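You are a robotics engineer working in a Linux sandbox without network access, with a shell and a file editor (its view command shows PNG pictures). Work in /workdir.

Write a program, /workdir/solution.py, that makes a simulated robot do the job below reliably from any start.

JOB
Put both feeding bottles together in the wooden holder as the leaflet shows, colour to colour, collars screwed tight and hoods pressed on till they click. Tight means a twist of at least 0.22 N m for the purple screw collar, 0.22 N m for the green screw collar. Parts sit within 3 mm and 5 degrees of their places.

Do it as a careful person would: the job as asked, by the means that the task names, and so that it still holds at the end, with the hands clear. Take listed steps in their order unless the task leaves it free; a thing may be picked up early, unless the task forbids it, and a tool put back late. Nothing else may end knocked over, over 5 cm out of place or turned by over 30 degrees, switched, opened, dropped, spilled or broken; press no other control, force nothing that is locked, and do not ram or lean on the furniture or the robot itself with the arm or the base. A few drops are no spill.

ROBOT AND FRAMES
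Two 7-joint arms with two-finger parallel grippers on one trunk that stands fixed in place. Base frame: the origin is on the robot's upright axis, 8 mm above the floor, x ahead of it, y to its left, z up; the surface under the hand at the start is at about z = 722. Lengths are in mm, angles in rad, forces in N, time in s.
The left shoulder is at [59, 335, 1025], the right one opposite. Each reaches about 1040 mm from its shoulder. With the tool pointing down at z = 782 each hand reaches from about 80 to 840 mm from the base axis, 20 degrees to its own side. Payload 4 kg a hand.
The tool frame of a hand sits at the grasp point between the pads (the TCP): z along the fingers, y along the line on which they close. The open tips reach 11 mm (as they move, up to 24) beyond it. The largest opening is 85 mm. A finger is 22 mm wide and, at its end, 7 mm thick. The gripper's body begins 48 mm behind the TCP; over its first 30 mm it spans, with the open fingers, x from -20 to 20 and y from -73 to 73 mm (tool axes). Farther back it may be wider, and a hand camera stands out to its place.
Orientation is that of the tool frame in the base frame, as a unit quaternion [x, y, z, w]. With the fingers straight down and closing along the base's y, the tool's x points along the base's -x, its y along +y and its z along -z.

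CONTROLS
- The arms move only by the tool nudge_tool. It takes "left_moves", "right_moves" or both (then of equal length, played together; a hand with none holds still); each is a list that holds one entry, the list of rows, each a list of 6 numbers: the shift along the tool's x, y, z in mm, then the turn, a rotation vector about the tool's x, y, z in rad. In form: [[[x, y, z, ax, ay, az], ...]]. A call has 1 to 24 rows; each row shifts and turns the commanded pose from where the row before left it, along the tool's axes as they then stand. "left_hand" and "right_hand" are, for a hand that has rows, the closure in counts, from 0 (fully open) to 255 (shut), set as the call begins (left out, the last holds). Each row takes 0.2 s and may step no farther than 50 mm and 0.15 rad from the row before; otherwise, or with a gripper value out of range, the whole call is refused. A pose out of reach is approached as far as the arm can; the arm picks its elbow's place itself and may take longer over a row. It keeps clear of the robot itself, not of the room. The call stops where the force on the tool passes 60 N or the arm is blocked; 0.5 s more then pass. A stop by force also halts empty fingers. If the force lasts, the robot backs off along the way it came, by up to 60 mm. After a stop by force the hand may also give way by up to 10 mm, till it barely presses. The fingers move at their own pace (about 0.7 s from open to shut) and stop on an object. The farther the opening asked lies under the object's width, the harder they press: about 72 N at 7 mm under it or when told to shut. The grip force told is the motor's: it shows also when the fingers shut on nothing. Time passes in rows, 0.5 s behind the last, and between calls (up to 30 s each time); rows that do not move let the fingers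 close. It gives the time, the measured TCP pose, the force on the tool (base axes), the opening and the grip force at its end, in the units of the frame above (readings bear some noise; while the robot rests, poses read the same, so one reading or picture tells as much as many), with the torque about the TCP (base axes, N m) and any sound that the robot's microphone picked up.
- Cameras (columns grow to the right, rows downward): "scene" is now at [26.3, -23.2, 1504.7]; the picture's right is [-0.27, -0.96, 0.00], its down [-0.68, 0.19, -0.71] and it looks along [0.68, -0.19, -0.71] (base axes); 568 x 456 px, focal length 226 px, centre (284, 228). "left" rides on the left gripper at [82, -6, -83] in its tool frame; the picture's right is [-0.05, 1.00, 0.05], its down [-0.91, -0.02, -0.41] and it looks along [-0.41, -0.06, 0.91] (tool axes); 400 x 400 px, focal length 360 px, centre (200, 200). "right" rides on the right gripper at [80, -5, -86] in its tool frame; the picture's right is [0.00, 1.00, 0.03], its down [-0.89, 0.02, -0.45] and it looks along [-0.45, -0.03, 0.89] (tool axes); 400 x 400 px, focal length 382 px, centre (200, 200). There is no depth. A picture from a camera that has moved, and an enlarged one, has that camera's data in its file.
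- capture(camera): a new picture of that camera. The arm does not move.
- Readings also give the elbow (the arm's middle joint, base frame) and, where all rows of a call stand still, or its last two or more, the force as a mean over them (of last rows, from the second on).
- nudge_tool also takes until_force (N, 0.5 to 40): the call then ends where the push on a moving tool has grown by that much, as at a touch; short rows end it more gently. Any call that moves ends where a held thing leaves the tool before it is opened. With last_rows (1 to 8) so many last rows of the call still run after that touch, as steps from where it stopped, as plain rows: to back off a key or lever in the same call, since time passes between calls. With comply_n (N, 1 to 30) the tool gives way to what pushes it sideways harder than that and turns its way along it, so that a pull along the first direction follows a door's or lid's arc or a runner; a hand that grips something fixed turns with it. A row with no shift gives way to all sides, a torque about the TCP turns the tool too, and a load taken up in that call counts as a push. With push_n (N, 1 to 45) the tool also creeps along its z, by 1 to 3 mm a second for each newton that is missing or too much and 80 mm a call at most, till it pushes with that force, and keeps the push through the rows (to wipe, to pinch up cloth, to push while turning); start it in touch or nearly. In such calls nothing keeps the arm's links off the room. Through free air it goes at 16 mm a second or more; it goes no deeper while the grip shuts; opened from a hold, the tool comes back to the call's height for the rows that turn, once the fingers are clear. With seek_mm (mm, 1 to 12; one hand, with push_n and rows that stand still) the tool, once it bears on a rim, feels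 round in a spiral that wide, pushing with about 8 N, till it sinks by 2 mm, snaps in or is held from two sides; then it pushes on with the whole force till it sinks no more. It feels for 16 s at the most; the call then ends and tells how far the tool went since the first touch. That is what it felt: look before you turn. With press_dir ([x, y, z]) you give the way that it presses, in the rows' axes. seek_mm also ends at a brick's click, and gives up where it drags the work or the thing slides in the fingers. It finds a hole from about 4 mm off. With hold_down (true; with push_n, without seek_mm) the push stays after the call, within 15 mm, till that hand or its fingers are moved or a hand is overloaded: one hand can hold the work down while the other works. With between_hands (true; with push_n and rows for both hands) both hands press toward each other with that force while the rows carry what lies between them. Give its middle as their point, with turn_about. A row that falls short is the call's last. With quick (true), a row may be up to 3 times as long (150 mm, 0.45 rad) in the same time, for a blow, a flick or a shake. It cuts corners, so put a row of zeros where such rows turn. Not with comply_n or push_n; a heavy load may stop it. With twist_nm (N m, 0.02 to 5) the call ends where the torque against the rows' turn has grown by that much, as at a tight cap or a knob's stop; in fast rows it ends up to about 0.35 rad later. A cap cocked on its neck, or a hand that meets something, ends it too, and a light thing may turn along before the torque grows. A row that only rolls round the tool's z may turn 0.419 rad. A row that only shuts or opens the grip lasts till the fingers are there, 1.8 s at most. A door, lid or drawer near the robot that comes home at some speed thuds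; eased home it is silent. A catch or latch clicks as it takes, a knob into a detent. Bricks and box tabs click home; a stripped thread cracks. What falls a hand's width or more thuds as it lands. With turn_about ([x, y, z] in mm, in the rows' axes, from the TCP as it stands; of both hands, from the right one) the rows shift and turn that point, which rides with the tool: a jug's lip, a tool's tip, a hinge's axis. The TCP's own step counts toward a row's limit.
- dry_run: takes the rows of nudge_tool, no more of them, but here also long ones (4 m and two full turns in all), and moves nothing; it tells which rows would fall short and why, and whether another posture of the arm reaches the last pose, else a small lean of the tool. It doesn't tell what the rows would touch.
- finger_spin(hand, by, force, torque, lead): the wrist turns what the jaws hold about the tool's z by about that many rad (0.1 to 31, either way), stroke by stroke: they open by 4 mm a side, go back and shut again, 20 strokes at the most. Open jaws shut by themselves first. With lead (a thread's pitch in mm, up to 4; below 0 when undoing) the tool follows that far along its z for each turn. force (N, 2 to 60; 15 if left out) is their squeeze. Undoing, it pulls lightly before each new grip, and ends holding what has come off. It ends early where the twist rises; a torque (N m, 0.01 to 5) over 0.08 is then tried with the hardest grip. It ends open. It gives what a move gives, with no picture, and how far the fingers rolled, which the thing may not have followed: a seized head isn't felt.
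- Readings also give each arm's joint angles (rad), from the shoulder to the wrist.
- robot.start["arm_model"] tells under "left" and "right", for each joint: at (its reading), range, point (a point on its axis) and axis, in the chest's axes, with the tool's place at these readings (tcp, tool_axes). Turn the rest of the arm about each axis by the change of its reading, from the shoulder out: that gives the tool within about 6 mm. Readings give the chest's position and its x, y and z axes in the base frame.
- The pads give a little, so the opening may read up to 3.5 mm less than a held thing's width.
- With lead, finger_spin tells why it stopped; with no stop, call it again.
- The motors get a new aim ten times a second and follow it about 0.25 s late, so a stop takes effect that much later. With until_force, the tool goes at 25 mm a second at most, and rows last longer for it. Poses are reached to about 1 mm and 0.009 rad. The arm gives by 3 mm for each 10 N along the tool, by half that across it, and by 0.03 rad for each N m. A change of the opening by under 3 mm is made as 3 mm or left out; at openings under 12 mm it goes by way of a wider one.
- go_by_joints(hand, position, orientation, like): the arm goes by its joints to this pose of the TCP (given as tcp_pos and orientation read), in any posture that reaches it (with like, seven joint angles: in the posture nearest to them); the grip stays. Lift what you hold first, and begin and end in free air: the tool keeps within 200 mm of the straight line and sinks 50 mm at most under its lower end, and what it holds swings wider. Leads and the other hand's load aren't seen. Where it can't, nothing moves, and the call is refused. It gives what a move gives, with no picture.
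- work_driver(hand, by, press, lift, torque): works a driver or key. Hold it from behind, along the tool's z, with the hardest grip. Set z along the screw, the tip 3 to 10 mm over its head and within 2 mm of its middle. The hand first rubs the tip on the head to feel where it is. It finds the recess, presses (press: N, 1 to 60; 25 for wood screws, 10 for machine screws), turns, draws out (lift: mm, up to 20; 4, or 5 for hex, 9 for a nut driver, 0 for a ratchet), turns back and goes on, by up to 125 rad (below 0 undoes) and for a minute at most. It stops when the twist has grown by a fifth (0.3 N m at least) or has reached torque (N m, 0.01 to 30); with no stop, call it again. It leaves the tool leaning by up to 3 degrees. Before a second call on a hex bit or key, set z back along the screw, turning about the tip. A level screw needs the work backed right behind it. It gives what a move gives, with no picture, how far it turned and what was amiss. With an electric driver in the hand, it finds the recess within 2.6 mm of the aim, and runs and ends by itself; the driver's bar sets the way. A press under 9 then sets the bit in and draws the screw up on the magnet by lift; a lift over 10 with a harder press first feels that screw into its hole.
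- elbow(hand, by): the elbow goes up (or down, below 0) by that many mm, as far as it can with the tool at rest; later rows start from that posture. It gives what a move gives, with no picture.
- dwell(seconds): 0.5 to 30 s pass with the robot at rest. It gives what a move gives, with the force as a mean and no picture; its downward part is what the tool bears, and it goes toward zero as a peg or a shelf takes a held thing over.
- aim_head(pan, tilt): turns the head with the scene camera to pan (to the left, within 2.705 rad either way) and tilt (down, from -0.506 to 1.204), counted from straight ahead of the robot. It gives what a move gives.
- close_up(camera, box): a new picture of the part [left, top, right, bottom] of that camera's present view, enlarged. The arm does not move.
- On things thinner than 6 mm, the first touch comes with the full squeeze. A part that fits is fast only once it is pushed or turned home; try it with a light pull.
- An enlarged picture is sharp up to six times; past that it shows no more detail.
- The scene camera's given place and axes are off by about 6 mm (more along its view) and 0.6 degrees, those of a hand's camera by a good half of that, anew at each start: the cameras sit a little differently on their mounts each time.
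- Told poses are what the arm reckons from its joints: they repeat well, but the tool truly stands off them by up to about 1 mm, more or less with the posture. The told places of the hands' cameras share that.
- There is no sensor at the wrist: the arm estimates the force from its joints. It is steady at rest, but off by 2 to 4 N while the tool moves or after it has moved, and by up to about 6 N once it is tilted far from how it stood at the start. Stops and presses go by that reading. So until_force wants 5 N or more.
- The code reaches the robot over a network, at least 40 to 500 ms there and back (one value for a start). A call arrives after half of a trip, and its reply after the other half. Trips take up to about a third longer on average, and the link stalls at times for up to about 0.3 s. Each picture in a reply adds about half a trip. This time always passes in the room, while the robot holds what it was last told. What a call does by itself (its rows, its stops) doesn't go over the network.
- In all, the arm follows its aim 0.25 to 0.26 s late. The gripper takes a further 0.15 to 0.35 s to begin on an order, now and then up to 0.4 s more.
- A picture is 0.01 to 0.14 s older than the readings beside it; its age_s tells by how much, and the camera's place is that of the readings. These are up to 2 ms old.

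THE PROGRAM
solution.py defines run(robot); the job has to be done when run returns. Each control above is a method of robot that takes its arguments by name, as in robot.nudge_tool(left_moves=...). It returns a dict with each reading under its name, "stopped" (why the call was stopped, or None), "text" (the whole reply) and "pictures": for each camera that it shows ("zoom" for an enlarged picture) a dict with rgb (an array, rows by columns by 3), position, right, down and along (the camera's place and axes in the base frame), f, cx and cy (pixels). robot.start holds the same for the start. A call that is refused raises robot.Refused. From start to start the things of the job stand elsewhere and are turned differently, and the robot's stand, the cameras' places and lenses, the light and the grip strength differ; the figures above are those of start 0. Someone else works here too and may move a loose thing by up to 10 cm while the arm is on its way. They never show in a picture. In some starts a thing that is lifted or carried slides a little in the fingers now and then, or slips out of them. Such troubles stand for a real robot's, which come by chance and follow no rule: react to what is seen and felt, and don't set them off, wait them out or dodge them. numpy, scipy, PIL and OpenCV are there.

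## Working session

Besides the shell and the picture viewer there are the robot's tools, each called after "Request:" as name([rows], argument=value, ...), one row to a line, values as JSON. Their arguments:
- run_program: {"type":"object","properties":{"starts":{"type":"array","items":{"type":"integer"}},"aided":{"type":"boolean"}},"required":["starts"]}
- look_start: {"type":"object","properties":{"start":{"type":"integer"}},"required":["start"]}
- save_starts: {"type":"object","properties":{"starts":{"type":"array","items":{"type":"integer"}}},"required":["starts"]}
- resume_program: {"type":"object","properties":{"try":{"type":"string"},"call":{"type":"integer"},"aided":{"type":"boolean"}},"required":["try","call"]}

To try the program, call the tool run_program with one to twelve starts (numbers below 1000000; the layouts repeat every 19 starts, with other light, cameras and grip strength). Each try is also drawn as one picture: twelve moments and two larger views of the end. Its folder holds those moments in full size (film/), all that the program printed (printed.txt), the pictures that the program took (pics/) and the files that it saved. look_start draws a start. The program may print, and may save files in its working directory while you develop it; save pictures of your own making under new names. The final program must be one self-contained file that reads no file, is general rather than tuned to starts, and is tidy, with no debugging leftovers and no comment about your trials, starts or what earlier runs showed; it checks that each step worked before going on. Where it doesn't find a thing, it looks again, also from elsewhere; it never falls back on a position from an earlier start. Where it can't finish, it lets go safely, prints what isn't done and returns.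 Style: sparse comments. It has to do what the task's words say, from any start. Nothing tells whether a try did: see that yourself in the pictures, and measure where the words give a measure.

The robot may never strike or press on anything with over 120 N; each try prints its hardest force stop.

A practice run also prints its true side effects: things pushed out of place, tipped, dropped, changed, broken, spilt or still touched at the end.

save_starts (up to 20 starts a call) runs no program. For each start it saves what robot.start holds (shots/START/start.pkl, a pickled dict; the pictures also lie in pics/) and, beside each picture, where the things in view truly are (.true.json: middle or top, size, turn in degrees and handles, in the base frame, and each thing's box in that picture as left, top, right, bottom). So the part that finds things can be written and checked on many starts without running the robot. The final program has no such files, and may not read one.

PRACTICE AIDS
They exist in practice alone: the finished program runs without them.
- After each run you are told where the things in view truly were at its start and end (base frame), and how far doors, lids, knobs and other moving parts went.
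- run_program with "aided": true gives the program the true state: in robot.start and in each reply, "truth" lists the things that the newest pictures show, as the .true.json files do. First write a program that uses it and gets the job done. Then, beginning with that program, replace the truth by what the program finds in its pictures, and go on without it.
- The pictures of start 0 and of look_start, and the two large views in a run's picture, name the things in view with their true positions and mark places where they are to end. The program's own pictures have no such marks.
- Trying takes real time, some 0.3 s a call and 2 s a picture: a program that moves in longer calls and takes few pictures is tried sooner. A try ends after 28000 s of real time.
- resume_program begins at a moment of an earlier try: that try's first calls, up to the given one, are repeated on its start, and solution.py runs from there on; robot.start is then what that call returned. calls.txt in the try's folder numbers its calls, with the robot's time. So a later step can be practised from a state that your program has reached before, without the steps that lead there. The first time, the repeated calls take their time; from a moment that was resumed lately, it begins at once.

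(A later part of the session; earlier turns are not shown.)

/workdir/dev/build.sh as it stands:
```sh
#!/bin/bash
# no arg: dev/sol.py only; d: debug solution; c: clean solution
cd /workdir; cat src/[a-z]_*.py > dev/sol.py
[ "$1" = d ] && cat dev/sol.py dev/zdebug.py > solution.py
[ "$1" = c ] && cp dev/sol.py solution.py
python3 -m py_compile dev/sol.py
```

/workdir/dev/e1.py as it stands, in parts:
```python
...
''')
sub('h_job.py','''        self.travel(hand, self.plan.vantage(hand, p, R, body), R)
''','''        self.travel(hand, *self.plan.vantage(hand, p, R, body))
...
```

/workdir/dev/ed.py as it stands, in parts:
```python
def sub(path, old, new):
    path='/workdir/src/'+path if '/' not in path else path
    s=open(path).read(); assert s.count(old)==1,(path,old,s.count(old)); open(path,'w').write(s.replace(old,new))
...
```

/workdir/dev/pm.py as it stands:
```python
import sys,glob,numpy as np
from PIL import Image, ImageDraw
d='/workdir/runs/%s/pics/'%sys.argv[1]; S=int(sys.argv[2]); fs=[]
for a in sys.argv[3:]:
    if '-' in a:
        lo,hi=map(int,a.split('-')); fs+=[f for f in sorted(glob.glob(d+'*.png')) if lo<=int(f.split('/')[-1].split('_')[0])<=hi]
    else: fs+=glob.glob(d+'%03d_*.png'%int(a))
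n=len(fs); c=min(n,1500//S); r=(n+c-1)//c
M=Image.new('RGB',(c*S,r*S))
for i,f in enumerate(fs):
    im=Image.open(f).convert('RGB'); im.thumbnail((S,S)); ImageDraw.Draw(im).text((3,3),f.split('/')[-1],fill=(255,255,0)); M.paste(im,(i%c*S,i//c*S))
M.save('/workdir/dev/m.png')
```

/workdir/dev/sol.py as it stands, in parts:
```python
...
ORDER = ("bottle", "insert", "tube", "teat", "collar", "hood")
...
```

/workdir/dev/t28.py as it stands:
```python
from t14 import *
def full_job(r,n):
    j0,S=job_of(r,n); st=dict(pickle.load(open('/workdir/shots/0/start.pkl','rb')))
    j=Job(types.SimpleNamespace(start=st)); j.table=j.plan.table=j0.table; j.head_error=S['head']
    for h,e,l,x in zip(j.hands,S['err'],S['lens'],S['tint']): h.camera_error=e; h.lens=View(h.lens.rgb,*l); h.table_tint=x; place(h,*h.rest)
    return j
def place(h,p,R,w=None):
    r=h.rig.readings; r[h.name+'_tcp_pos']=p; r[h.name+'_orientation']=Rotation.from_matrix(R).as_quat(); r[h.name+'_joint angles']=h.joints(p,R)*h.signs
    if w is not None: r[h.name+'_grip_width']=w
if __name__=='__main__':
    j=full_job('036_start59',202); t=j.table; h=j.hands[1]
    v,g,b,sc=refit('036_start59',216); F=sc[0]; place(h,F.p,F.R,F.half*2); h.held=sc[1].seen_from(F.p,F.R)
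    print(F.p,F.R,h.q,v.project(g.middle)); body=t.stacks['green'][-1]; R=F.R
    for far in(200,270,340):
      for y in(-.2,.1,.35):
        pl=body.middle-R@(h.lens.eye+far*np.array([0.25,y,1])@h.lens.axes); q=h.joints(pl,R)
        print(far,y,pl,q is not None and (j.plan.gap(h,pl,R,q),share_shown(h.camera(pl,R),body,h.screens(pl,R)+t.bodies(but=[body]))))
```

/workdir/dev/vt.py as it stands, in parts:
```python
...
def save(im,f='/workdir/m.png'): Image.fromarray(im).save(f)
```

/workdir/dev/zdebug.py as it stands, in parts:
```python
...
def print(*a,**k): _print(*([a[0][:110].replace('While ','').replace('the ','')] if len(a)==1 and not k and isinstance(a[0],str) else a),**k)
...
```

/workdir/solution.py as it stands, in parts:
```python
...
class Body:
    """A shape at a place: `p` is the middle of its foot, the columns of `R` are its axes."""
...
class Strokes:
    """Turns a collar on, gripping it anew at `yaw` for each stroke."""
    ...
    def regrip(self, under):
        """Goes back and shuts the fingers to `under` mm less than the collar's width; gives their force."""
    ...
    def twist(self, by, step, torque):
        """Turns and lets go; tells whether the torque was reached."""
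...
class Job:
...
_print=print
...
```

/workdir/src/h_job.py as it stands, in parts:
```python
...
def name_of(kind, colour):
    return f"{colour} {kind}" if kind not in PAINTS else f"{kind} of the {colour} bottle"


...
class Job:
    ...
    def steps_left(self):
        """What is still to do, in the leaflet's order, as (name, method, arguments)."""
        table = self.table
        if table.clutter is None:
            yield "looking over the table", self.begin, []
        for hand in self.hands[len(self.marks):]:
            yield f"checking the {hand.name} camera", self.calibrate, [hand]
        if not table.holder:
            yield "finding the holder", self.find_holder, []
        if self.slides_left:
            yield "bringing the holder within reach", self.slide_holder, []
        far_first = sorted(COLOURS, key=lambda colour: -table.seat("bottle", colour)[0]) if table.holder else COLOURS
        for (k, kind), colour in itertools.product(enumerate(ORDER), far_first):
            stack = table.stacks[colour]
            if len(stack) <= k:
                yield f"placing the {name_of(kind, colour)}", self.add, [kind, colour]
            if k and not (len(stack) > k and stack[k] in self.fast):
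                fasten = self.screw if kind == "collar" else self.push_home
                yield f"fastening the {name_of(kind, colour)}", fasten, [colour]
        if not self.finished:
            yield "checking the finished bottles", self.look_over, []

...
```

```bash
cd /workdir && python3 dev/pm.py 061_start417 300 259-312; dev/l2 061_start417 299 320; sed -n '276,312p' runs/061_start417/calls.txt | tr '\n' ';'; ls runs/061_start417/film
```

```text
299 fit collar 0.50 p [670 4.98 866 ] lean 0.001 ERR 
305 lower -> short 0.8 off [0.9 0.46] F [0. 0.1 2. ]
309 grip -> left asked 40.7 got 54.0 F 77
312 fit collar 0.55 p [670 5.02 866] lean 0.001 ERR 
316 lower -> short 0.0 off [-0.68 -0.22] F [1.4 2.9 1.6]
319 run_down 1.05 False
276 512.4 s nudge_tool;277 514.9 s go_by_joints;278 515.9 s nudge_tool;279 518.1 s nudge_tool;280 519.7 s go_by_joints;281 519.9 s close_up;282 520.7 s close_up;283 522.1 s nudge_tool;284 523.0 s nudge_tool;285 524.2 s nudge_tool;286 525.2 s nudge_tool;287 526.2 s nudge_tool;288 529.5 s nudge_tool;289 533.0 s nudge_tool;290 534.8 s nudge_tool;291 536.1 s nudge_tool;292 537.5 s nudge_tool;293 537.7 s close_up;294 541.0 s nudge_tool;295 542.9 s nudge_tool;296 546.7 s go_by_joints;297 550.6 s go_by_joints;298 551.9 s nudge_tool;299 552.2 s close_up;300 554.0 s nudge_tool;301 554.9 s nudge_tool;302 555.9 s nudge_tool;303 556.9 s nudge_tool;304 560.2 s nudge_tool;305 564.2 s nudge_tool;306 565.1 s nudge_tool;307 566.1 s nudge_tool;308 567.1 s nudge_tool;309 569.1 s nudge_tool;310 570.9 s nudge_tool;311 574.7 s go_by_joints;312 574.9 s close_up;00_0s.png
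01_93s.png
02_164s.png
03_325s.png
04_614s.png
05_885s.png
06_1038s.png
07_1289s.png
08_1633s.png
09_1882s.png
10_2066s.png
11_2236s.png
```

View /workdir/dev/m.png

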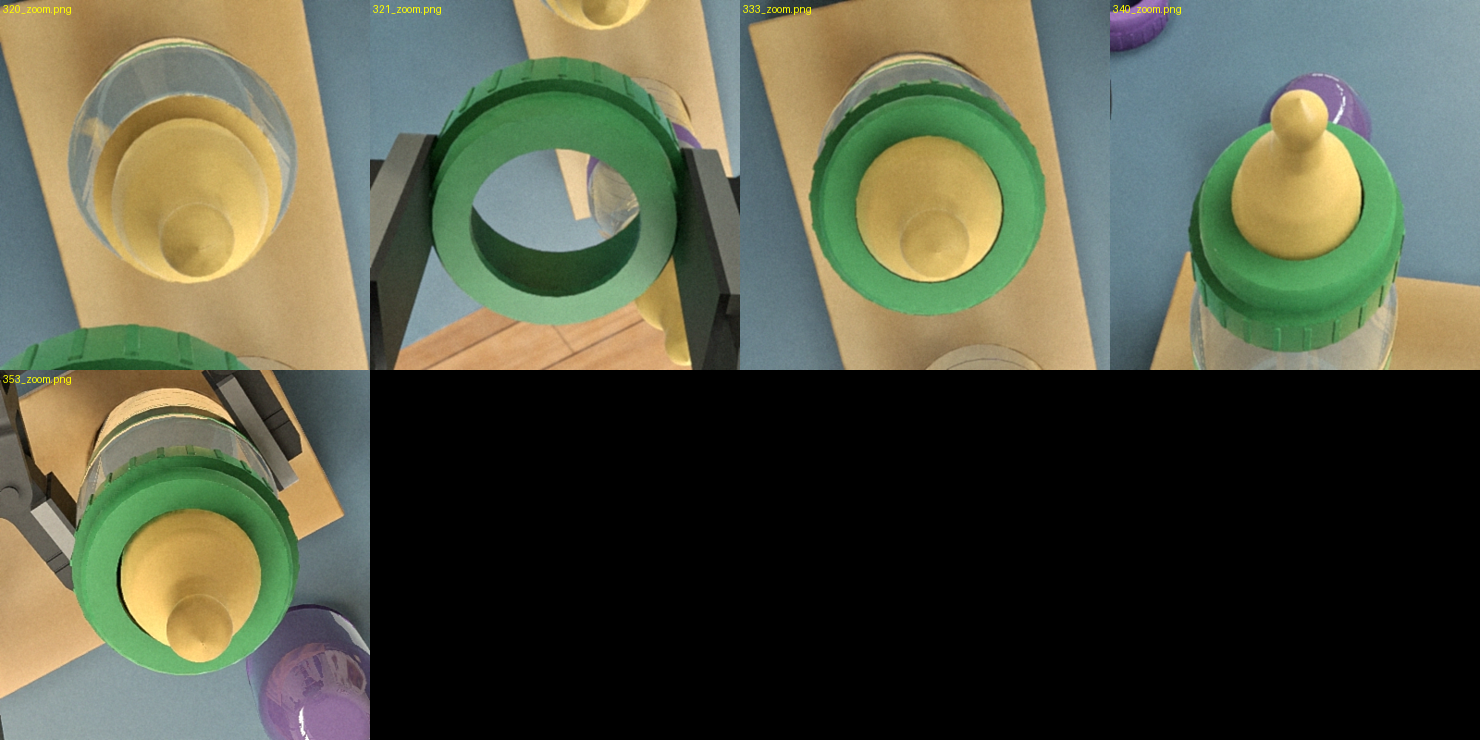

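```bash
cd /workdir; python3 dev/pm.py 061_start417 370 310-356
```

```text
(no output)
```

View /workdir/dev/m.png

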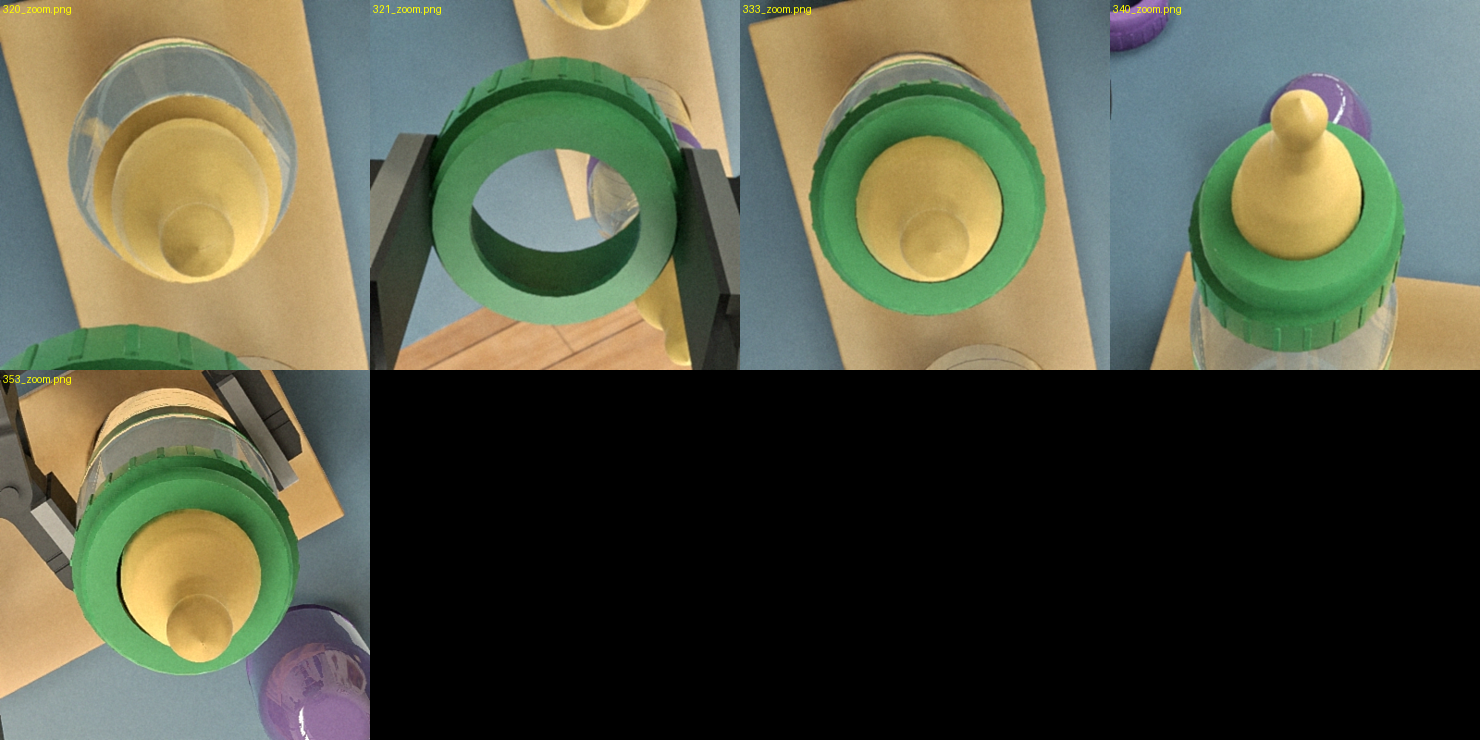

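```bash
cd /workdir && awk '$1>=283 && $1<=410' runs/061_start417/log.txt | cut -c1-170 | head -70; grep -n -i "thud" runs/061_start417/log.txt runs/061_start417/calls.txt | head
```

```text
289    lower -> short 0.9 off [-0.34  0.11] F [ 1.3 -0.8  1. ]
290    grip -> left asked 68.9 got 68.8 F 0
293    fit collar 0.56 (first 0.28 of 10) p [670.26   5.93 865.69] moved [-1.6   0.66  6.31] lean 0.017 ERR 
293    seated -> True
293    add -> None
293 t=538 screw green
293    screwing -> (2.41 (right 1.44 0.15 1.05) (4.58 1.40))
294    grip -> left asked 65.7 got 66.0 F 0
299    fit collar 0.50 (first 0.50 of 4) p [670.52   4.98 866.3 ] moved [ 0.26 -0.95  0.61] lean 0.001 ERR 
305    lower -> short 0.8 off [0.9  0.46] F [0.  0.1 2. ]
309    grip -> left asked 40.7 got 54.0 F 77
310    grip -> right asked 59.9 got 60.0 F 0
312    fit collar 0.55 (first 0.55 of 4) p [670.87   5.02 866.66] moved [0.35 0.04 0.96] lean 0.001 ERR 
316    lower -> short 0.0 off [-0.68 -0.22] F [1.4 2.9 1.6]
319 t=585 run_down 1.05 False
322    grip -> right asked 41.9 got 49.2 F 75
323    TWIST 0.50 10   F 75.4 49.2 [668.0, 4.0, 890.6] [1.3, -2.1, 5.8] 0.03
324    grip -> right asked 59.9 got 59.5 F 0
327    grip -> right asked 45.6 got 49.2 F 29
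328    TWIST 0.50 10   F 30.0 49.2 [668.8, 4.0, 890.3] [0.7, 1.5, 3.6] -0.06
329    grip -> right asked 59.9 got 59.2 F 0
331    grip -> right asked 45.0 got 49.2 F 36
332    TWIST 0.50 10   F 37.3 49.2 [668.4, 4.1, 889.6] [-0.7, 0.6, 6.3] -0.05
333    > nudge_tool right  thud  [668.3, 4.0, 889.6] [0.2, 0.9, 1.7]
333    grip -> right asked 59.9 got 60.0 F 0
334    > nudge_tool right  thud, thud, thud, thud  [670.6, 1.1, 886.8] [2.8, 0.6, 0.9]
336    grip -> right asked 45.1 got 49.2 F 36
337    TWIST 0.50 10   F 36.3 49.2 [668.8, 4.0, 888.9] [1.0, 0.1, 3.5] -0.03
338    grip -> right asked 59.9 got 60.0 F 0
341    grip -> right asked 45.3 got 49.2 F 37
342    TWIST 0.50 10   F 36.9 49.2 [669.0, 4.2, 888.3] [0.8, -0.1, 5.0] -0.07
343    grip -> right asked 59.9 got 60.0 F 0
346    grip -> right asked 45.4 got 49.2 F 29
347    TWIST 0.50 10   F 29.5 49.2 [668.8, 3.9, 888.3] [2.5, 1.3, 4.4] -0.08
348    grip -> right asked 59.9 got 60.0 F 0
351    grip -> right asked 44.8 got 49.2 F 37
352    TWIST 0.50 10   F 37.1 49.2 [669.0, 4.1, 888.0] [2.1, 0.9, 7.1] -0.05
353    grip -> right asked 59.9 got 60.0 F 0
356    grip -> right asked 45.0 got 49.2 F 40
357    TWIST 0.50 10   F 40.3 49.2 [668.8, 4.0, 886.9] [1.5, 0.2, 4.1] 0.08
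358    grip -> right asked 59.9 got 60.0 F 0
361    grip -> right asked 45.5 got 49.2 F 30
362    TWIST 0.50 10   F 29.8 49.2 [668.9, 3.9, 887.6] [-0.8, 0.1, 7.2] 0.03
363    grip -> right asked 59.9 got 60.0 F 0
366    grip -> right asked 44.9 got 48.8 F 38
367    TWIST 0.50 10   F 36.9 48.8 [669.0, 4.0, 886.8] [0.5, 0.1, 7.0] 0.04
368    grip -> right asked 59.9 got 60.0 F 0
371    grip -> right asked 45.2 got 49.2 F 37
372    TWIST 0.50 10   F 37.1 49.2 [668.5, 4.0, 885.5] [1.1, 0.4, 4.2] 0.03
373    grip -> right asked 59.9 got 60.0 F 0
375    grip -> right asked 45.4 got 48.8 F 37
376    TWIST 0.50 10   F 36.6 48.8 [668.4, 3.8, 884.4] [1.8, 0.6, 4.7] -0.06
377    grip -> right asked 59.9 got 60.0 F 0
380    grip -> right asked 45.5 got 48.8 F 30
381    TWIST 0.50 10   F 30.0 48.8 [668.7, 3.9, 884.8] [1.8, 0.2, 5.8] -0.01
382    grip -> right asked 59.9 got 60.0 F 0
385    grip -> right asked 28.9 got 48.8 F 77
386    TWIST 0.60 17   F 76.6 48.8 [669.7, 2.6, 885.8] [1.0, -0.4, 7.2] -0.02
387    grip -> right asked 59.9 got 59.5 F 0
390    grip -> right asked 45.0 got 49.2 F 37
391    TWIST 0.50 10 row 10   F 34.3 48.8 [668.8, 4.5, 885.0] [3.6, 2.2, 2.1] -0.2
392    grip -> right asked 59.9 got 59.5 F 0
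394    grip -> right asked 28.9 got 48.4 F 76
395    TWIST 0.60 17 row 7 (  F 76.3 48.4 [668.8, 2.9, 885.6] [-0.8, 0.7, 1.2] -0.03
396    grip -> right asked 59.9 got 59.2 F 0
398    grip -> right asked 28.9 got 47.5 F 77
399    TWIST 0.60 17 row 5 (  F 77.1 47.5 [668.9, 2.6, 885.5] [1.0, 1.9, 1.5] -0.03
400    grip -> right asked 59.9 got 59.5 F 0
400    run_down -> True
402    fit collar 0.63 (first 0.63 of 10) p [669.68   6.25 859.89] moved [-1.19  1.23  0.51] lean 0.010 ERR 
runs/061_start417/log.txt:194:333    > nudge_tool right  thud  [668.3, 4.0, 889.6] [0.2, 0.9, 1.7]
runs/061_start417/log.txt:196:334    > nudge_tool right  thud, thud, thud, thud  [670.6, 1.1, 886.8] [2.8, 0.6, 0.9]
```

View /workdir/runs/061_start417/film/04_614s.png

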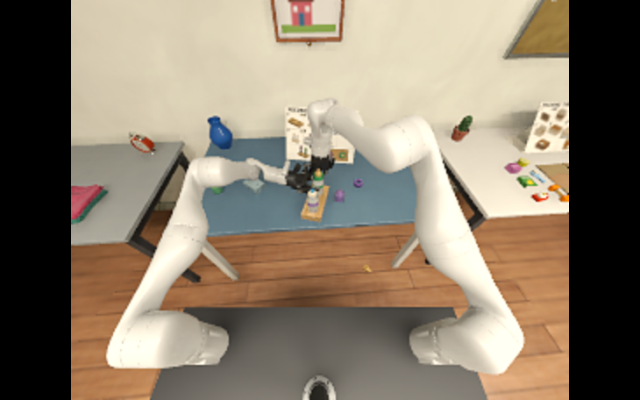

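```bash
cd /workdir && dev/build.sh d && cat >> solution.py <<'EOF'

def run(robot):
    import types
    def show(tag):
        r=robot.close_up(camera='scene',box=[240,170,340,250]); T=r['truth']
        _print(tag,r.get('clock'),[(o['name'][:12],o['centre'],o['tilt']) for o in T if 'teat' in o['name'] or 'purple feed' in o['name'] or 'holder' in o['name']])
    show('start')
    st=dict(robot.dwell(seconds=.5)); st['pictures']={c:robot.capture(camera=c)['pictures'][c] for c in('left','right')}
    j=Job(types.SimpleNamespace(start=st)); j.rig.robot=robot; h=j.hands[1]
    show('dwelt')
    collar=Body('collar',[670.87,5.02,864.5],1.052,colour='green'); s=Strokes(h,collar,858,1.44,.15,False)
    for k in range(3):
        s.twist(1.05,.12,.5); show('twisted'); s.regrip(3.9); show('regripped')
EOF
```

```text
(no output)
```

Request:
resume_program(try="061_start417", call=331, aided=true)

```text
start 417: the program ran to its end; ended at 645 s after 26 calls; force stops 0; side effects: fb bottle0 is still touched; fb collar0 is still touched; picture: runs/062_start417/film.png
truly, at the start (base frame, mm): bottle holder middle [618.0, 16.0, 751.0], turned 167.0 degrees; purple feeding bottle middle [620.0, -179.0, 796.0], turned -78.0 degrees; vent insert middle [856.0, -96.0, 743.0], turned -163.0 degrees; vent tube middle [745.0, 359.0, 791.0], turned 53.0 degrees; latex teat middle [585.0, 311.0, 756.0], turned -159.0 degrees; green feeding bottle middle [792.0, -7.0, 796.0], turned -16.0 degrees; vent insert middle [585.0, 216.0, 743.0], turned 156.0 degrees; vent tube middle [714.0, 316.0, 791.0], turned 167.0 degrees; latex teat middle [769.0, 113.0, 756.0], turned 0.0 degrees; purple screw collar middle [752.0, -207.0, 742.0], turned -175.0 degrees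; purple bottle hood middle [654.0, -101.0, 760.0], turned -59.0 degrees; green screw collar middle [758.0, 469.0, 742.0], turned -179.0 degrees; green bottle hood middle [706.0, 527.0, 760.0], turned -94.0 degrees; tube stand middle [729.0, 338.0, 751.0], turned -126.0 degrees
truly, at the end (base frame, mm): bottle holder middle [619.0, 17.0, 751.0], turned 167.0 degrees; purple feeding bottle middle [567.0, 28.0, 807.0], turned -67.0 degrees; vent tube middle [567.0, 28.0, 841.0], turned 22.0 degrees; latex teat middle [567.0, 28.0, 897.0], turned 170.0 degrees; green feeding bottle middle [671.0, 5.0, 807.0], turned -15.0 degrees; vent insert middle [567.0, 28.0, 873.0], turned 141.0 degrees; vent tube middle [671.0, 5.0, 841.0], turned 136.0 degrees; latex teat middle [671.0, 5.0, 897.0], turned -13.0 degrees; purple screw collar middle [752.0, -207.0, 742.0], turned -175.0 degrees; purple bottle hood middle [654.0, -101.0, 760.0], turned -59.0 degrees; green screw collar middle [671.0, 5.0, 874.0], turned -135.0 degrees; green bottle hood middle [706.0, 527.0, 760.0], turned -94.0 degrees; tube stand middle [729.0, 338.0, 751.0], turned -126.0 degrees; leaflet middle [1026.0, -8.0, 857.0], turned -96.0 degrees
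start None [('bottle holde', [619.0, 17.0, 751.0], 0), ('purple feedi', [567.0, 28.0, 807.0], 0), ('latex teat', [567.0, 28.0, 897.0], 0), ('latex teat', [671.0, 5.0, 897.0], 0)]
dwelt None [('bottle holde', [619.0, 17.0, 751.0], 0), ('purple feedi', [567.0, 28.0, 807.0], 0), ('latex teat', [567.0, 28.0, 897.0], 0), ('latex teat', [671.0, 5.0, 897.0], 0)]
twisted None [('bottle holde', [619.0, 17.0, 751.0], 0), ('purple feedi', [567.0, 28.0, 807.0], 0), ('latex teat', [567.0, 28.0, 897.0], 0), ('latex teat', [671.0, 5.0, 897.0], 0)]
regripped None [('bottle holde', [619.0, 17.0, 751.0], 0), ('purple feedi', [567.0, 28.0, 807.0], 0), ('latex teat', [567.0, 28.0, 897.0], 0), ('latex teat', [671.0, 5.0, 897.0], 0)]
twisted None [('bottle holde', [619.0, 17.0, 751.0], 0), ('purple feedi', [567.0, 28.0, 807.0], 0), ('latex teat', [567.0, 28.0, 897.0], 0), ('latex teat', [671.0, 5.0, 897.0], 0)]
regripped None [('bottle holde', [619.0, 17.0, 751.0], 0), ('purple feedi', [567.0, 28.0, 807.0], 0), ('latex teat', [567.0, 28.0, 897.0], 0), ('latex teat', [671.0, 5.0, 897.0], 0)]
twisted None [('bottle holde', [619.0, 17.0, 751.0], 0), ('purple feedi', [567.0, 28.0, 807.0], 0), ('latex teat', [567.0, 28.0, 897.0], 0), ('latex teat', [671.0, 5.0, 897.0], 0)]
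regripped None [('bottle holde', [619.0, 17.0, 751.0], 0), ('purple feedi', [567.0, 28.0, 807.0], 0), ('latex teat', [567.0, 28.0, 897.0], 0), ('latex teat', [671.0, 5.0, 897.0], 0)]
```

```bash
cd /workdir && cat > solution.py <<'EOF'
def run(robot):
    print([(o['name'][:12],o['centre'],o['tilt']) for o in robot.start.get('truth',[]) if 'teat' in o['name']])
    for k in range(8):
        r=robot.close_up(camera='scene',box=[200,140,400,300]); T=r['truth']
        print([(o['name'][:9],o['centre'],o['tilt']) for o in T if 'teat' in o['name'] or 'purple feed' in o['name'] or 'vent' in o['name']])
EOF
```

```text
(no output)
```

Request:
resume_program(try="061_start417", call=332, aided=true)

```text
start 417: the program ran to its end; ended at 615 s after 8 calls; force stops 0; side effects: fb bottle0 is still touched; fb collar0 is still touched; picture: runs/063_start417/film.png
truly, at the start (base frame, mm): bottle holder middle [618.0, 16.0, 751.0], turned 167.0 degrees; purple feeding bottle middle [620.0, -179.0, 796.0], turned -78.0 degrees; vent insert middle [856.0, -96.0, 743.0], turned -163.0 degrees; vent tube middle [745.0, 359.0, 791.0], turned 53.0 degrees; latex teat middle [585.0, 311.0, 756.0], turned -159.0 degrees; green feeding bottle middle [792.0, -7.0, 796.0], turned -16.0 degrees; vent insert middle [585.0, 216.0, 743.0], turned 156.0 degrees; vent tube middle [714.0, 316.0, 791.0], turned 167.0 degrees; latex teat middle [769.0, 113.0, 756.0], turned 0.0 degrees; purple screw collar middle [752.0, -207.0, 742.0], turned -175.0 degrees; purple bottle hood middle [654.0, -101.0, 760.0], turned -59.0 degrees; green screw collar middle [758.0, 469.0, 742.0], turned -179.0 degrees; green bottle hood middle [706.0, 527.0, 760.0],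 turned -94.0 degrees; tube stand middle [729.0, 338.0, 751.0], turned -126.0 degrees
truly, at the end (base frame, mm): bottle holder middle [619.0, 17.0, 751.0], turned 167.0 degrees; purple feeding bottle middle [567.0, 28.0, 807.0], turned -67.0 degrees; vent tube middle [567.0, 28.0, 841.0], turned 22.0 degrees; latex teat middle [567.0, 28.0, 897.0], turned 170.0 degrees; green feeding bottle middle [671.0, 5.0, 807.0], turned -15.0 degrees; vent insert middle [567.0, 28.0, 873.0], turned 141.0 degrees; vent tube middle [672.0, 5.0, 841.0], turned 136.0 degrees; latex teat middle [671.0, 5.0, 897.0], turned -13.0 degrees; purple screw collar middle [752.0, -207.0, 742.0], turned -175.0 degrees; purple bottle hood middle [654.0, -101.0, 760.0], turned -59.0 degrees; green screw collar middle [671.0, 5.0, 875.0], turned -14.0 degrees; green bottle hood middle [706.0, 527.0, 760.0], turned -94.0 degrees; tube stand middle [729.0, 338.0, 751.0], turned -126.0 degrees; leaflet middle [1026.0, -8.0, 857.0], turned -96.0 degrees
[('latex teat', [567.0, 28.0, 897.0], 0), ('latex teat', [671.0, 5.0, 897.0], 0)]
[('purple fe', [567.0, 28.0, 807.0], 0), ('vent tube', [567.0, 28.0, 841.0], 0), ('latex tea', [567.0, 28.0, 897.0], 0), ('vent inse', [567.0, 28.0, 873.0], 0), ('vent tube', [672.0, 5.0, 841.0], 0), ('latex tea', [671.0, 5.0, 897.0], 0)]
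[('purple fe', [567.0, 28.0, 807.0], 0), ('vent tube', [567.0, 28.0, 841.0], 0), ('latex tea', [567.0, 28.0, 897.0], 0), ('vent inse', [567.0, 28.0, 873.0], 0), ('vent tube', [672.0, 5.0, 841.0], 0), ('latex tea', [671.0, 5.0, 897.0], 0)]
[('purple fe', [567.0, 28.0, 807.0], 0), ('vent tube', [567.0, 28.0, 841.0], 0), ('latex tea', [567.0, 28.0, 897.0], 0), ('vent inse', [567.0, 28.0, 873.0], 0), ('vent tube', [672.0, 5.0, 841.0], 0), ('latex tea', [671.0, 5.0, 897.0], 0)]
[('purple fe', [567.0, 28.0, 807.0], 0), ('vent tube', [567.0, 28.0, 841.0], 0), ('latex tea', [567.0, 28.0, 897.0], 0), ('vent inse', [567.0, 28.0, 873.0], 0), ('vent tube', [672.0, 5.0, 841.0], 0), ('latex tea', [671.0, 5.0, 897.0], 0)]
[('purple fe', [567.0, 28.0, 807.0], 0), ('vent tube', [567.0, 28.0, 841.0], 0), ('latex tea', [567.0, 28.0, 897.0], 0), ('vent inse', [567.0, 28.0, 873.0], 0), ('vent tube', [672.0, 5.0, 841.0], 0), ('latex tea', [671.0, 5.0, 897.0], 0)]
[('purple fe', [567.0, 28.0, 807.0], 0), ('vent tube', [567.0, 28.0, 841.0], 0), ('latex tea', [567.0, 28.0, 897.0], 0), ('vent inse', [567.0, 28.0, 873.0], 0), ('vent tube', [672.0, 5.0, 841.0], 0), ('latex tea', [671.0, 5.0, 897.0], 0)]
[('purple fe', [567.0, 28.0, 807.0], 0), ('vent tube', [567.0, 28.0, 841.0], 0), ('latex tea', [567.0, 28.0, 897.0], 0), ('vent inse', [567.0, 28.0, 873.0], 0), ('vent tube', [672.0, 5.0, 841.0], 0), ('latex tea', [671.0, 5.0, 897.0], 0)]
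[('purple fe', [567.0, 28.0, 807.0], 0), ('vent tube', [567.0, 28.0, 841.0], 0), ('latex tea', [567.0, 28.0, 897.0], 0), ('vent inse', [567.0, 28.0, 873.0], 0), ('vent tube', [672.0, 5.0, 841.0], 0), ('latex tea', [671.0, 5.0, 897.0], 0)]
```

```bash
cd /workdir && sed -n '329,336p' runs/061_start417/calls.txt; sed -n '329,336p' runs/063_start417/calls.txt; cat > solution.py <<'EOF'
import numpy as np
def run(robot):
    c=int(round(float(np.interp(59.9,[0, 8.8, 18.5, 35.1, 52.5, 68.4, 85.3], [255, 230, 200, 150, 100, 50, 0]))))
    print(robot.start['clock'],robot.start['right_tcp_pos'],robot.start['right_contact_force'])
    r=robot.nudge_tool(right_moves=[[[0.]*6]*3],right_hand=c); print(r.get('heard'),r['clock'],r['right_tcp_pos'],r['right_contact_force'])
    for k in range(3):
        r=robot.capture(camera='scene'); T=r['truth']
        print([(o['name'][:9],o['centre'],o['tilt']) for o in T if 'teat' in o['name']])
EOF
```

```text
329 604.6 s nudge_tool
330 607.2 s nudge_tool
331 609.0 s nudge_tool
332 611.8 s nudge_tool
333 614.0 s nudge_tool
334 616.7 s nudge_tool
335 617.7 s nudge_tool
336 619.4 s nudge_tool
329 604.6 s nudge_tool
330 607.2 s nudge_tool
331 609.0 s nudge_tool
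332 611.8 s nudge_tool
333 612.0 s close_up
334 612.4 s close_up
335 612.9 s close_up
336 613.2 s close_up
```

Request:
resume_program(try="061_start417", call=332, aided=true)

```text
start 417: the program ran to its end; ended at 615 s after 4 calls; force stops 0; side effects: fb teat0 on the floor; fb bottle0 is still touched; picture: runs/064_start417/film.png
truly, at the start (base frame, mm): bottle holder middle [618.0, 16.0, 751.0], turned 167.0 degrees; purple feeding bottle middle [620.0, -179.0, 796.0], turned -78.0 degrees; vent insert middle [856.0, -96.0, 743.0], turned -163.0 degrees; vent tube middle [745.0, 359.0, 791.0], turned 53.0 degrees; latex teat middle [585.0, 311.0, 756.0], turned -159.0 degrees; green feeding bottle middle [792.0, -7.0, 796.0], turned -16.0 degrees; vent insert middle [585.0, 216.0, 743.0], turned 156.0 degrees; vent tube middle [714.0, 316.0, 791.0], turned 167.0 degrees; latex teat middle [769.0, 113.0, 756.0], turned 0.0 degrees; purple screw collar middle [752.0, -207.0, 742.0], turned -175.0 degrees; purple bottle hood middle [654.0, -101.0, 760.0], turned -59.0 degrees; green screw collar middle [758.0, 469.0, 742.0], turned -179.0 degrees; green bottle hood middle [706.0, 527.0, 760.0], turned -94.0 degrees; tube stand middle [729.0, 338.0, 751.0], turned -126.0 degrees
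truly, at the end (base frame, mm): bottle holder middle [619.0, 17.0, 751.0], turned 167.0 degrees; purple feeding bottle middle [567.0, 28.0, 807.0], turned -67.0 degrees; latex teat middle [42.0, -1338.0, 18.0], turned 16.0 degrees; green feeding bottle middle [671.0, 5.0, 807.0], turned -15.0 degrees; vent insert middle [567.0, 29.0, 873.0], turned 141.0 degrees; vent tube middle [671.0, 5.0, 841.0], turned 136.0 degrees; latex teat middle [671.0, 5.0, 897.0], turned -13.0 degrees; purple screw collar middle [752.0, -207.0, 742.0], turned -175.0 degrees; purple bottle hood middle [654.0, -101.0, 760.0], turned -59.0 degrees; green screw collar middle [671.0, 5.0, 875.0], turned -14.0 degrees; green bottle hood middle [706.0, 527.0, 760.0], turned -94.0 degrees; tube stand middle [729.0, 338.0, 751.0], turned -126.0 degrees; leaflet middle [1026.0, -8.0, 857.0], turned -96.0 degrees
611.8 [668.2, 4.1, 889.7] [-0.7, 0.6, 6.3]
thud 614.0 [668.1, 4.0, 889.7] [0.3, 0.8, 1.7]
[('latex tea', [358.0, -530.0, 330.0], 158), ('latex tea', [671.0, 5.0, 897.0], 0)]
[('latex tea', [233.0, -905.0, 152.0], 26), ('latex tea', [671.0, 5.0, 897.0], 0)]
[('latex tea', [671.0, 5.0, 897.0], 0)]
```

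```bash
cd /workdir && cat > solution.py <<'EOF'
import numpy as np
def run(robot):
    c=int(round(float(np.interp(59.9,[0, 8.8, 18.5, 35.1, 52.5, 68.4, 85.3], [255, 230, 200, 150, 100, 50, 0]))))
    r=robot.nudge_tool(right_moves=[[[0.]*6]*1],right_hand=c); print(r.get('heard'),r['clock'],r['right_tcp_pos'],r['right_grip_width'])
    for k in range(4):
        r=robot.capture(camera='scene'); T=r['truth']
        print([(o['name'][:9],o['centre'],o['tilt']) for o in T if 'teat' in o['name']])
EOF
```

```text
(no output)
```

Request:
resume_program(try="061_start417", call=332, aided=true)

```text
start 417: the program ran to its end; ended at 615 s after 5 calls; force stops 0; side effects: fb teat0 on the floor; fb bottle0 is still touched; picture: runs/065_start417/film.png
truly, at the start (base frame, mm): bottle holder middle [618.0, 16.0, 751.0], turned 167.0 degrees; purple feeding bottle middle [620.0, -179.0, 796.0], turned -78.0 degrees; vent insert middle [856.0, -96.0, 743.0], turned -163.0 degrees; vent tube middle [745.0, 359.0, 791.0], turned 53.0 degrees; latex teat middle [585.0, 311.0, 756.0], turned -159.0 degrees; green feeding bottle middle [792.0, -7.0, 796.0], turned -16.0 degrees; vent insert middle [585.0, 216.0, 743.0], turned 156.0 degrees; vent tube middle [714.0, 316.0, 791.0], turned 167.0 degrees; latex teat middle [769.0, 113.0, 756.0], turned 0.0 degrees; purple screw collar middle [752.0, -207.0, 742.0], turned -175.0 degrees; purple bottle hood middle [654.0, -101.0, 760.0], turned -59.0 degrees; green screw collar middle [758.0, 469.0, 742.0], turned -179.0 degrees; green bottle hood middle [706.0, 527.0, 760.0], turned -94.0 degrees; tube stand middle [729.0, 338.0, 751.0], turned -126.0 degrees
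truly, at the end (base frame, mm): bottle holder middle [619.0, 17.0, 751.0], turned 167.0 degrees; purple feeding bottle middle [567.0, 28.0, 807.0], turned -67.0 degrees; latex teat middle [63.0, -1277.0, 128.0], turned -86.0 degrees; green feeding bottle middle [671.0, 5.0, 807.0], turned -15.0 degrees; vent insert middle [567.0, 29.0, 873.0], turned 141.0 degrees; vent tube middle [671.0, 5.0, 841.0], turned 136.0 degrees; latex teat middle [671.0, 5.0, 897.0], turned -13.0 degrees; purple screw collar middle [752.0, -207.0, 742.0], turned -175.0 degrees; purple bottle hood middle [654.0, -101.0, 760.0], turned -59.0 degrees; green screw collar middle [671.0, 5.0, 875.0], turned -14.0 degrees; green bottle hood middle [706.0, 527.0, 760.0], turned -94.0 degrees; tube stand middle [729.0, 338.0, 751.0], turned -126.0 degrees; leaflet middle [1026.0, -8.0, 857.0], turned -96.0 degrees
None 613.5 [668.1, 3.9, 889.6] 60.0
[('latex tea', [480.0, -183.0, 698.0], 113), ('latex tea', [671.0, 5.0, 897.0], 0)]
[('latex tea', [387.0, -434.0, 218.0], 148), ('latex tea', [671.0, 5.0, 897.0], 0)]
[('latex tea', [279.0, -796.0, 110.0], 40), ('latex tea', [671.0, 5.0, 897.0], 0)]
[('latex tea', [671.0, 5.0, 897.0], 0)]
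```

```bash
cd /workdir && cat > /tmp/e.py <<'EOF'
from ed import *
sub('h_job.py','''        for (k, kind), colour in itertools.product(enumerate(ORDER), far_first):
            stack = table.stacks[colour]
            if len(stack) <= k:
                yield f"placing the {name_of(kind, colour)}", self.add, [kind, colour]
            if k and not (len(stack) > k and stack[k] in self.fast):
                fasten = self.screw if kind == "collar" else self.push_home
                yield f"fastening the {name_of(kind, colour)}", fasten, [colour]
''','''        for k, kind in enumerate(ORDER):
            fasten = self.screw if kind == "collar" else self.push_home
            # Both collars go on before either is turned, so that no teat can be shaken off meanwhile.
            for colours in [far_first] if kind == "collar" else zip(far_first):
                for colour in colours:
                    if len(table.stacks[colour]) <= k:
                        yield f"placing the {name_of(kind, colour)}", self.add, [kind, colour]
                for colour in colours:
                    if k and not set(table.stacks[colour][k:k + 1]) & set(self.fast):
                        yield f"fastening the {name_of(kind, colour)}", fasten, [colour]
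''')
EOF
cd dev && PYTHONPATH=. python3 /tmp/e.py && ./build.sh d; cd ..; grep "hunt ->" runs/061_start417/log.txt | cut -c1-100; python3 dev/t46.py 061_start417 $(grep "hunt ->" runs/061_start417/log.txt | cut -d' ' -f1); dev/tr 061_start412 7 3 | cut -c1-150
```

```text
494    hunt -> teat/[ 570.2 -491.1  879.3]^1.29:0.58
524    hunt -> teat/[ 513.4 -295.4  753.6]^1.52:0.80
554    hunt -> teat/[486.  194.7 748.9]^1.14:0.70
636    hunt -> teat/[ 576.  -498.1  897.2]^1.28:0.56
661    hunt -> teat/[ 517.6 -301.6  758.2]^1.52:0.63
708    hunt -> teat/[ 527.2 -408.9  927.6]^1.53:0.53
759    hunt -> teat/[ 524.2 -227.9  790.2]^1.27:0.55
828    hunt -> teat/[ 570.1 -494.8  879.9]^1.29:0.57
851    hunt -> teat/[ 519.8 -318.5  793.3]^1.53:0.68
892    hunt -> teat/[ 635.2 -589.4  779.7]^0.91:0.74
278 t=559 add collar purple
278 t=559 pick left collar/purple[837.1 171.3 735.8]^0.00 6.02 0.45
283 fit collar 0.68 p [833.42 174.77 735.23] moved [-3.7 3.51 -0.53] lean 0.000 ERR 
286 lower -> short -0.5 off [0.15 -0.14] F [2.6 0.6 0.5]
287 fit collar 0.65 p [833.18 174.9 735.11] moved [-0.24 0.13 -0.12] lean 0.000 ERR 
291 grip -> left asked 42.0 got 49.3 F 60
292 > left r5 held thing left the tool; the comman [826.9, 176.5, 816.9] [1.2, -0.1, -1.8]
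292 TROUBLE in pick the collar did not come up with the hand
--
473 TWIST 0.60 17 row 5 ( F 76.6 49.6 [674.4, -143.0, 887.0] [0.8, -1.0, 0.2] 0.26
474 run_down -> True
477 fit collar 0.74 p [674.71 -143.06 861.74] moved [0.24 -0.3 -0.9 ] lean 0.011 ERR 
477 seated -> True
480 t=1009 add hood green
480 t=1009 pick right hood/green[567.6 287.7 735.8]^0.00 0.79 0.45
488 fit hood 0.88 p [562.61 282.81 742.17] moved [-5.03 -4.94 6.38] lean 0.296 ERR 
488 TROUBLE in pick the right hand has no clear way
488 t=1030 recover True
500 t=1048 add hood green
500 t=1048 pick left hood/green[562.6 282.8 742.2]^0.30 1.05 0.45
503 fit hood 0.69 p [567.02 291.9 735.95] moved [4.41 9.09 -6.21] lean 0.046 ERR 
503 t=1061 pick right hood/green[567. 291.9 736. ]^0.05 0.79 0.30
509 fit hood 0.81 p [564.75 285.33 740.01] moved [-2.27 -6.57 4.05] lean 0.208 ERR 
509 TROUBLE in pick the right hand has no clear wayTraceback (most recent call last):
  File "/workdir/dev/t46.py", line 8, in <module>
    else: ims.append(np.array(Image.open(glob.glob(d+'f%04d_*.png'%int(a))[0])))
                                         ~~~~~~~~~~~~~~~~~~~~~~~~~~~~~~~~~^^^
IndexError: list index out of range
```

View /workdir/dev/m.png

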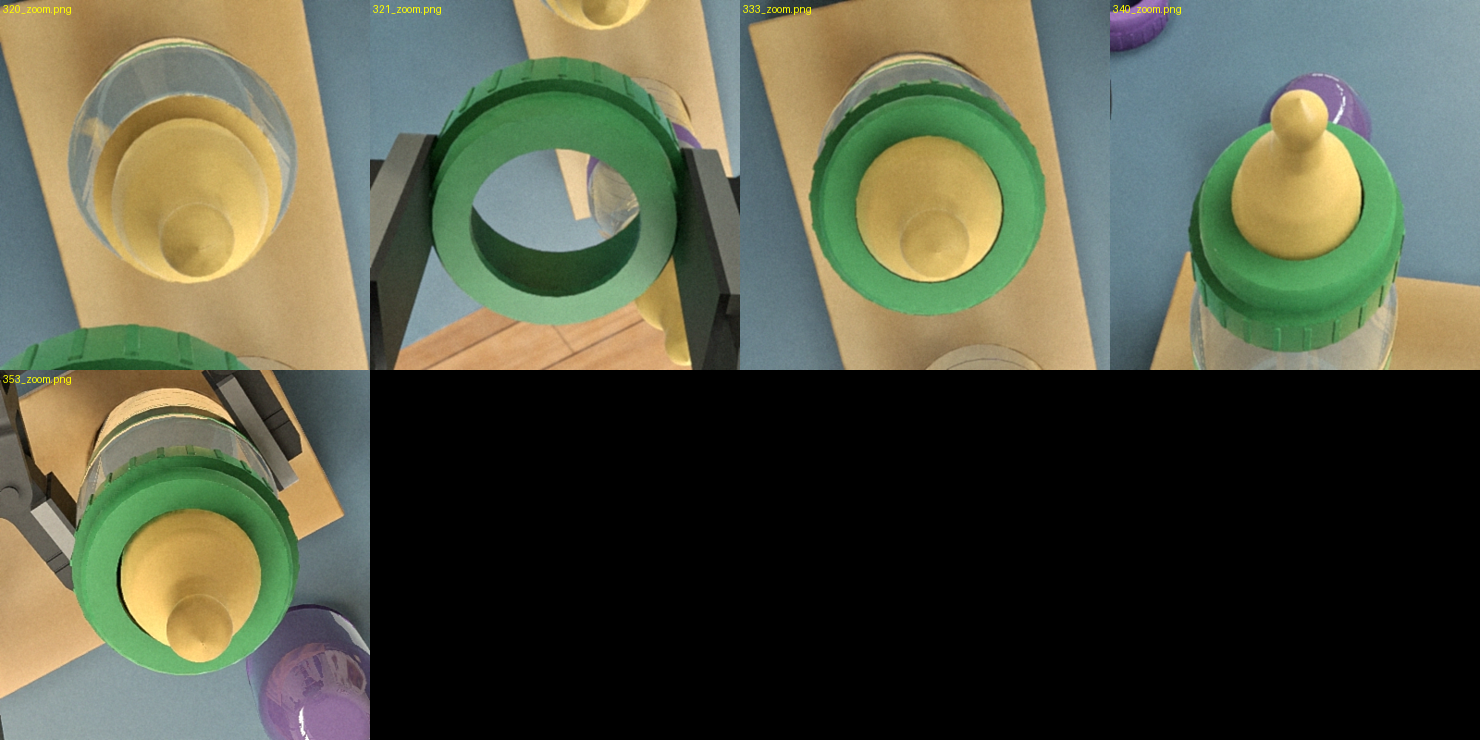

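```bash
cd /workdir && cat dev/t46.py; python3 - <<'EOF'
import glob,numpy as np
from PIL import Image
fs=[]
for n in (494,524,554,636,661,708,759,851,892):
    c=sorted(f for f in glob.glob('/workdir/runs/061_start417/f0*_teat.png') if int(f.split('/f')[-1][:4])<=n); fs.append(c[-1])
fs+=[glob.glob('/workdir/runs/061_start412/f%04d_*.png'%n)[0] for n in(488,503,509)]
M=Image.new('RGB',(1500,500))
for i,f in enumerate(fs): M.paste(Image.open(f).resize((250,250)),(i%6*250,i//6*250))
M.save('/workdir/dev/m.png'); print([f[-14:] for f in fs])
EOF
dev/l2 061_start412 509 560 | head -20
```

```text
from t28 import *
import glob,sys
r=sys.argv[1]; d='../runs/%s/'%r; ims=[]; O=None
for a in sys.argv[2:]:
    if a[0]=='o':
        k,x,y=map(int,a[1:].split(',')); O=O or overviews(r); v=O[k]
        ims.append(cv2.resize(v.cropped(v.project(np.array([x,y,750.])),np.array([100,100])).rgb,(400,400),interpolation=cv2.INTER_CUBIC))
    else: ims.append(np.array(Image.open(glob.glob(d+'f%04d_*.png'%int(a))[0])))
mont(ims,'m.png',size=330)
['f0494_teat.png', 'f0524_teat.png', 'f0554_teat.png', 'f0636_teat.png', 'f0661_teat.png', 'f0708_teat.png', 'f0759_teat.png', 'f0851_teat.png', 'f0892_teat.png', 'f0488_hood.png', 'f0503_hood.png', 'f0509_hood.png']
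509 fit hood 0.81 p [564 285 740] lean 0.208 ERR 
509 TROUBLE in pick the right hand has no clear way
521 ov -> hood/green[564 285 740 ]^0.21:0.81 hood/purple[683 -314 735]^0.00:0.60
521 stopover -> (0.07 left 0 0.26 5.76 hood/green[500 0. 735]^0.00)
521 pick left hood/green[564 285 740 ]^0.21 0.26 0
524 fit hood 0.73 p [566 290 735] lean 0.030 ERR 
529 lower -> short -0.5 off [0.85 -0.81] F [3. 0.8 -0.4]
530 fit hood 0.73 p [565 290 735] lean 0.029 ERR 
532 grip -> left asked 43.6 got 46.1 F 20
533 set_down left hood/green[500 0. 735]^0.00 R
535 fit hood 0.80 p [499 -0.22 775] lean 0.009 ERR 
539 lower -> short 0.8 off [0.71 -1.06] F [0.4 2.4 -0.3]
541 pick right hood/green[500 -1.3 735]^0.00 0.52 0
545 fit hood 0.71 p [501 -0.89 734] lean 0.002 ERR 
547 lower -> short -0.7 off [-0.67 -0.23] F [-0.4 -0.3 -0.3]
548 fit hood 0.78 p [501 -0.95 734] lean 0.002 ERR 
552 grip -> right asked 43.6 got 46.1 F 18
553 put_on right green
556 fit collar 0.65 p [675 -142 861] lean 0.000 ERR 
557 fit hood 0.81 p [651 -136 950] lean 0.034 ERR 
```

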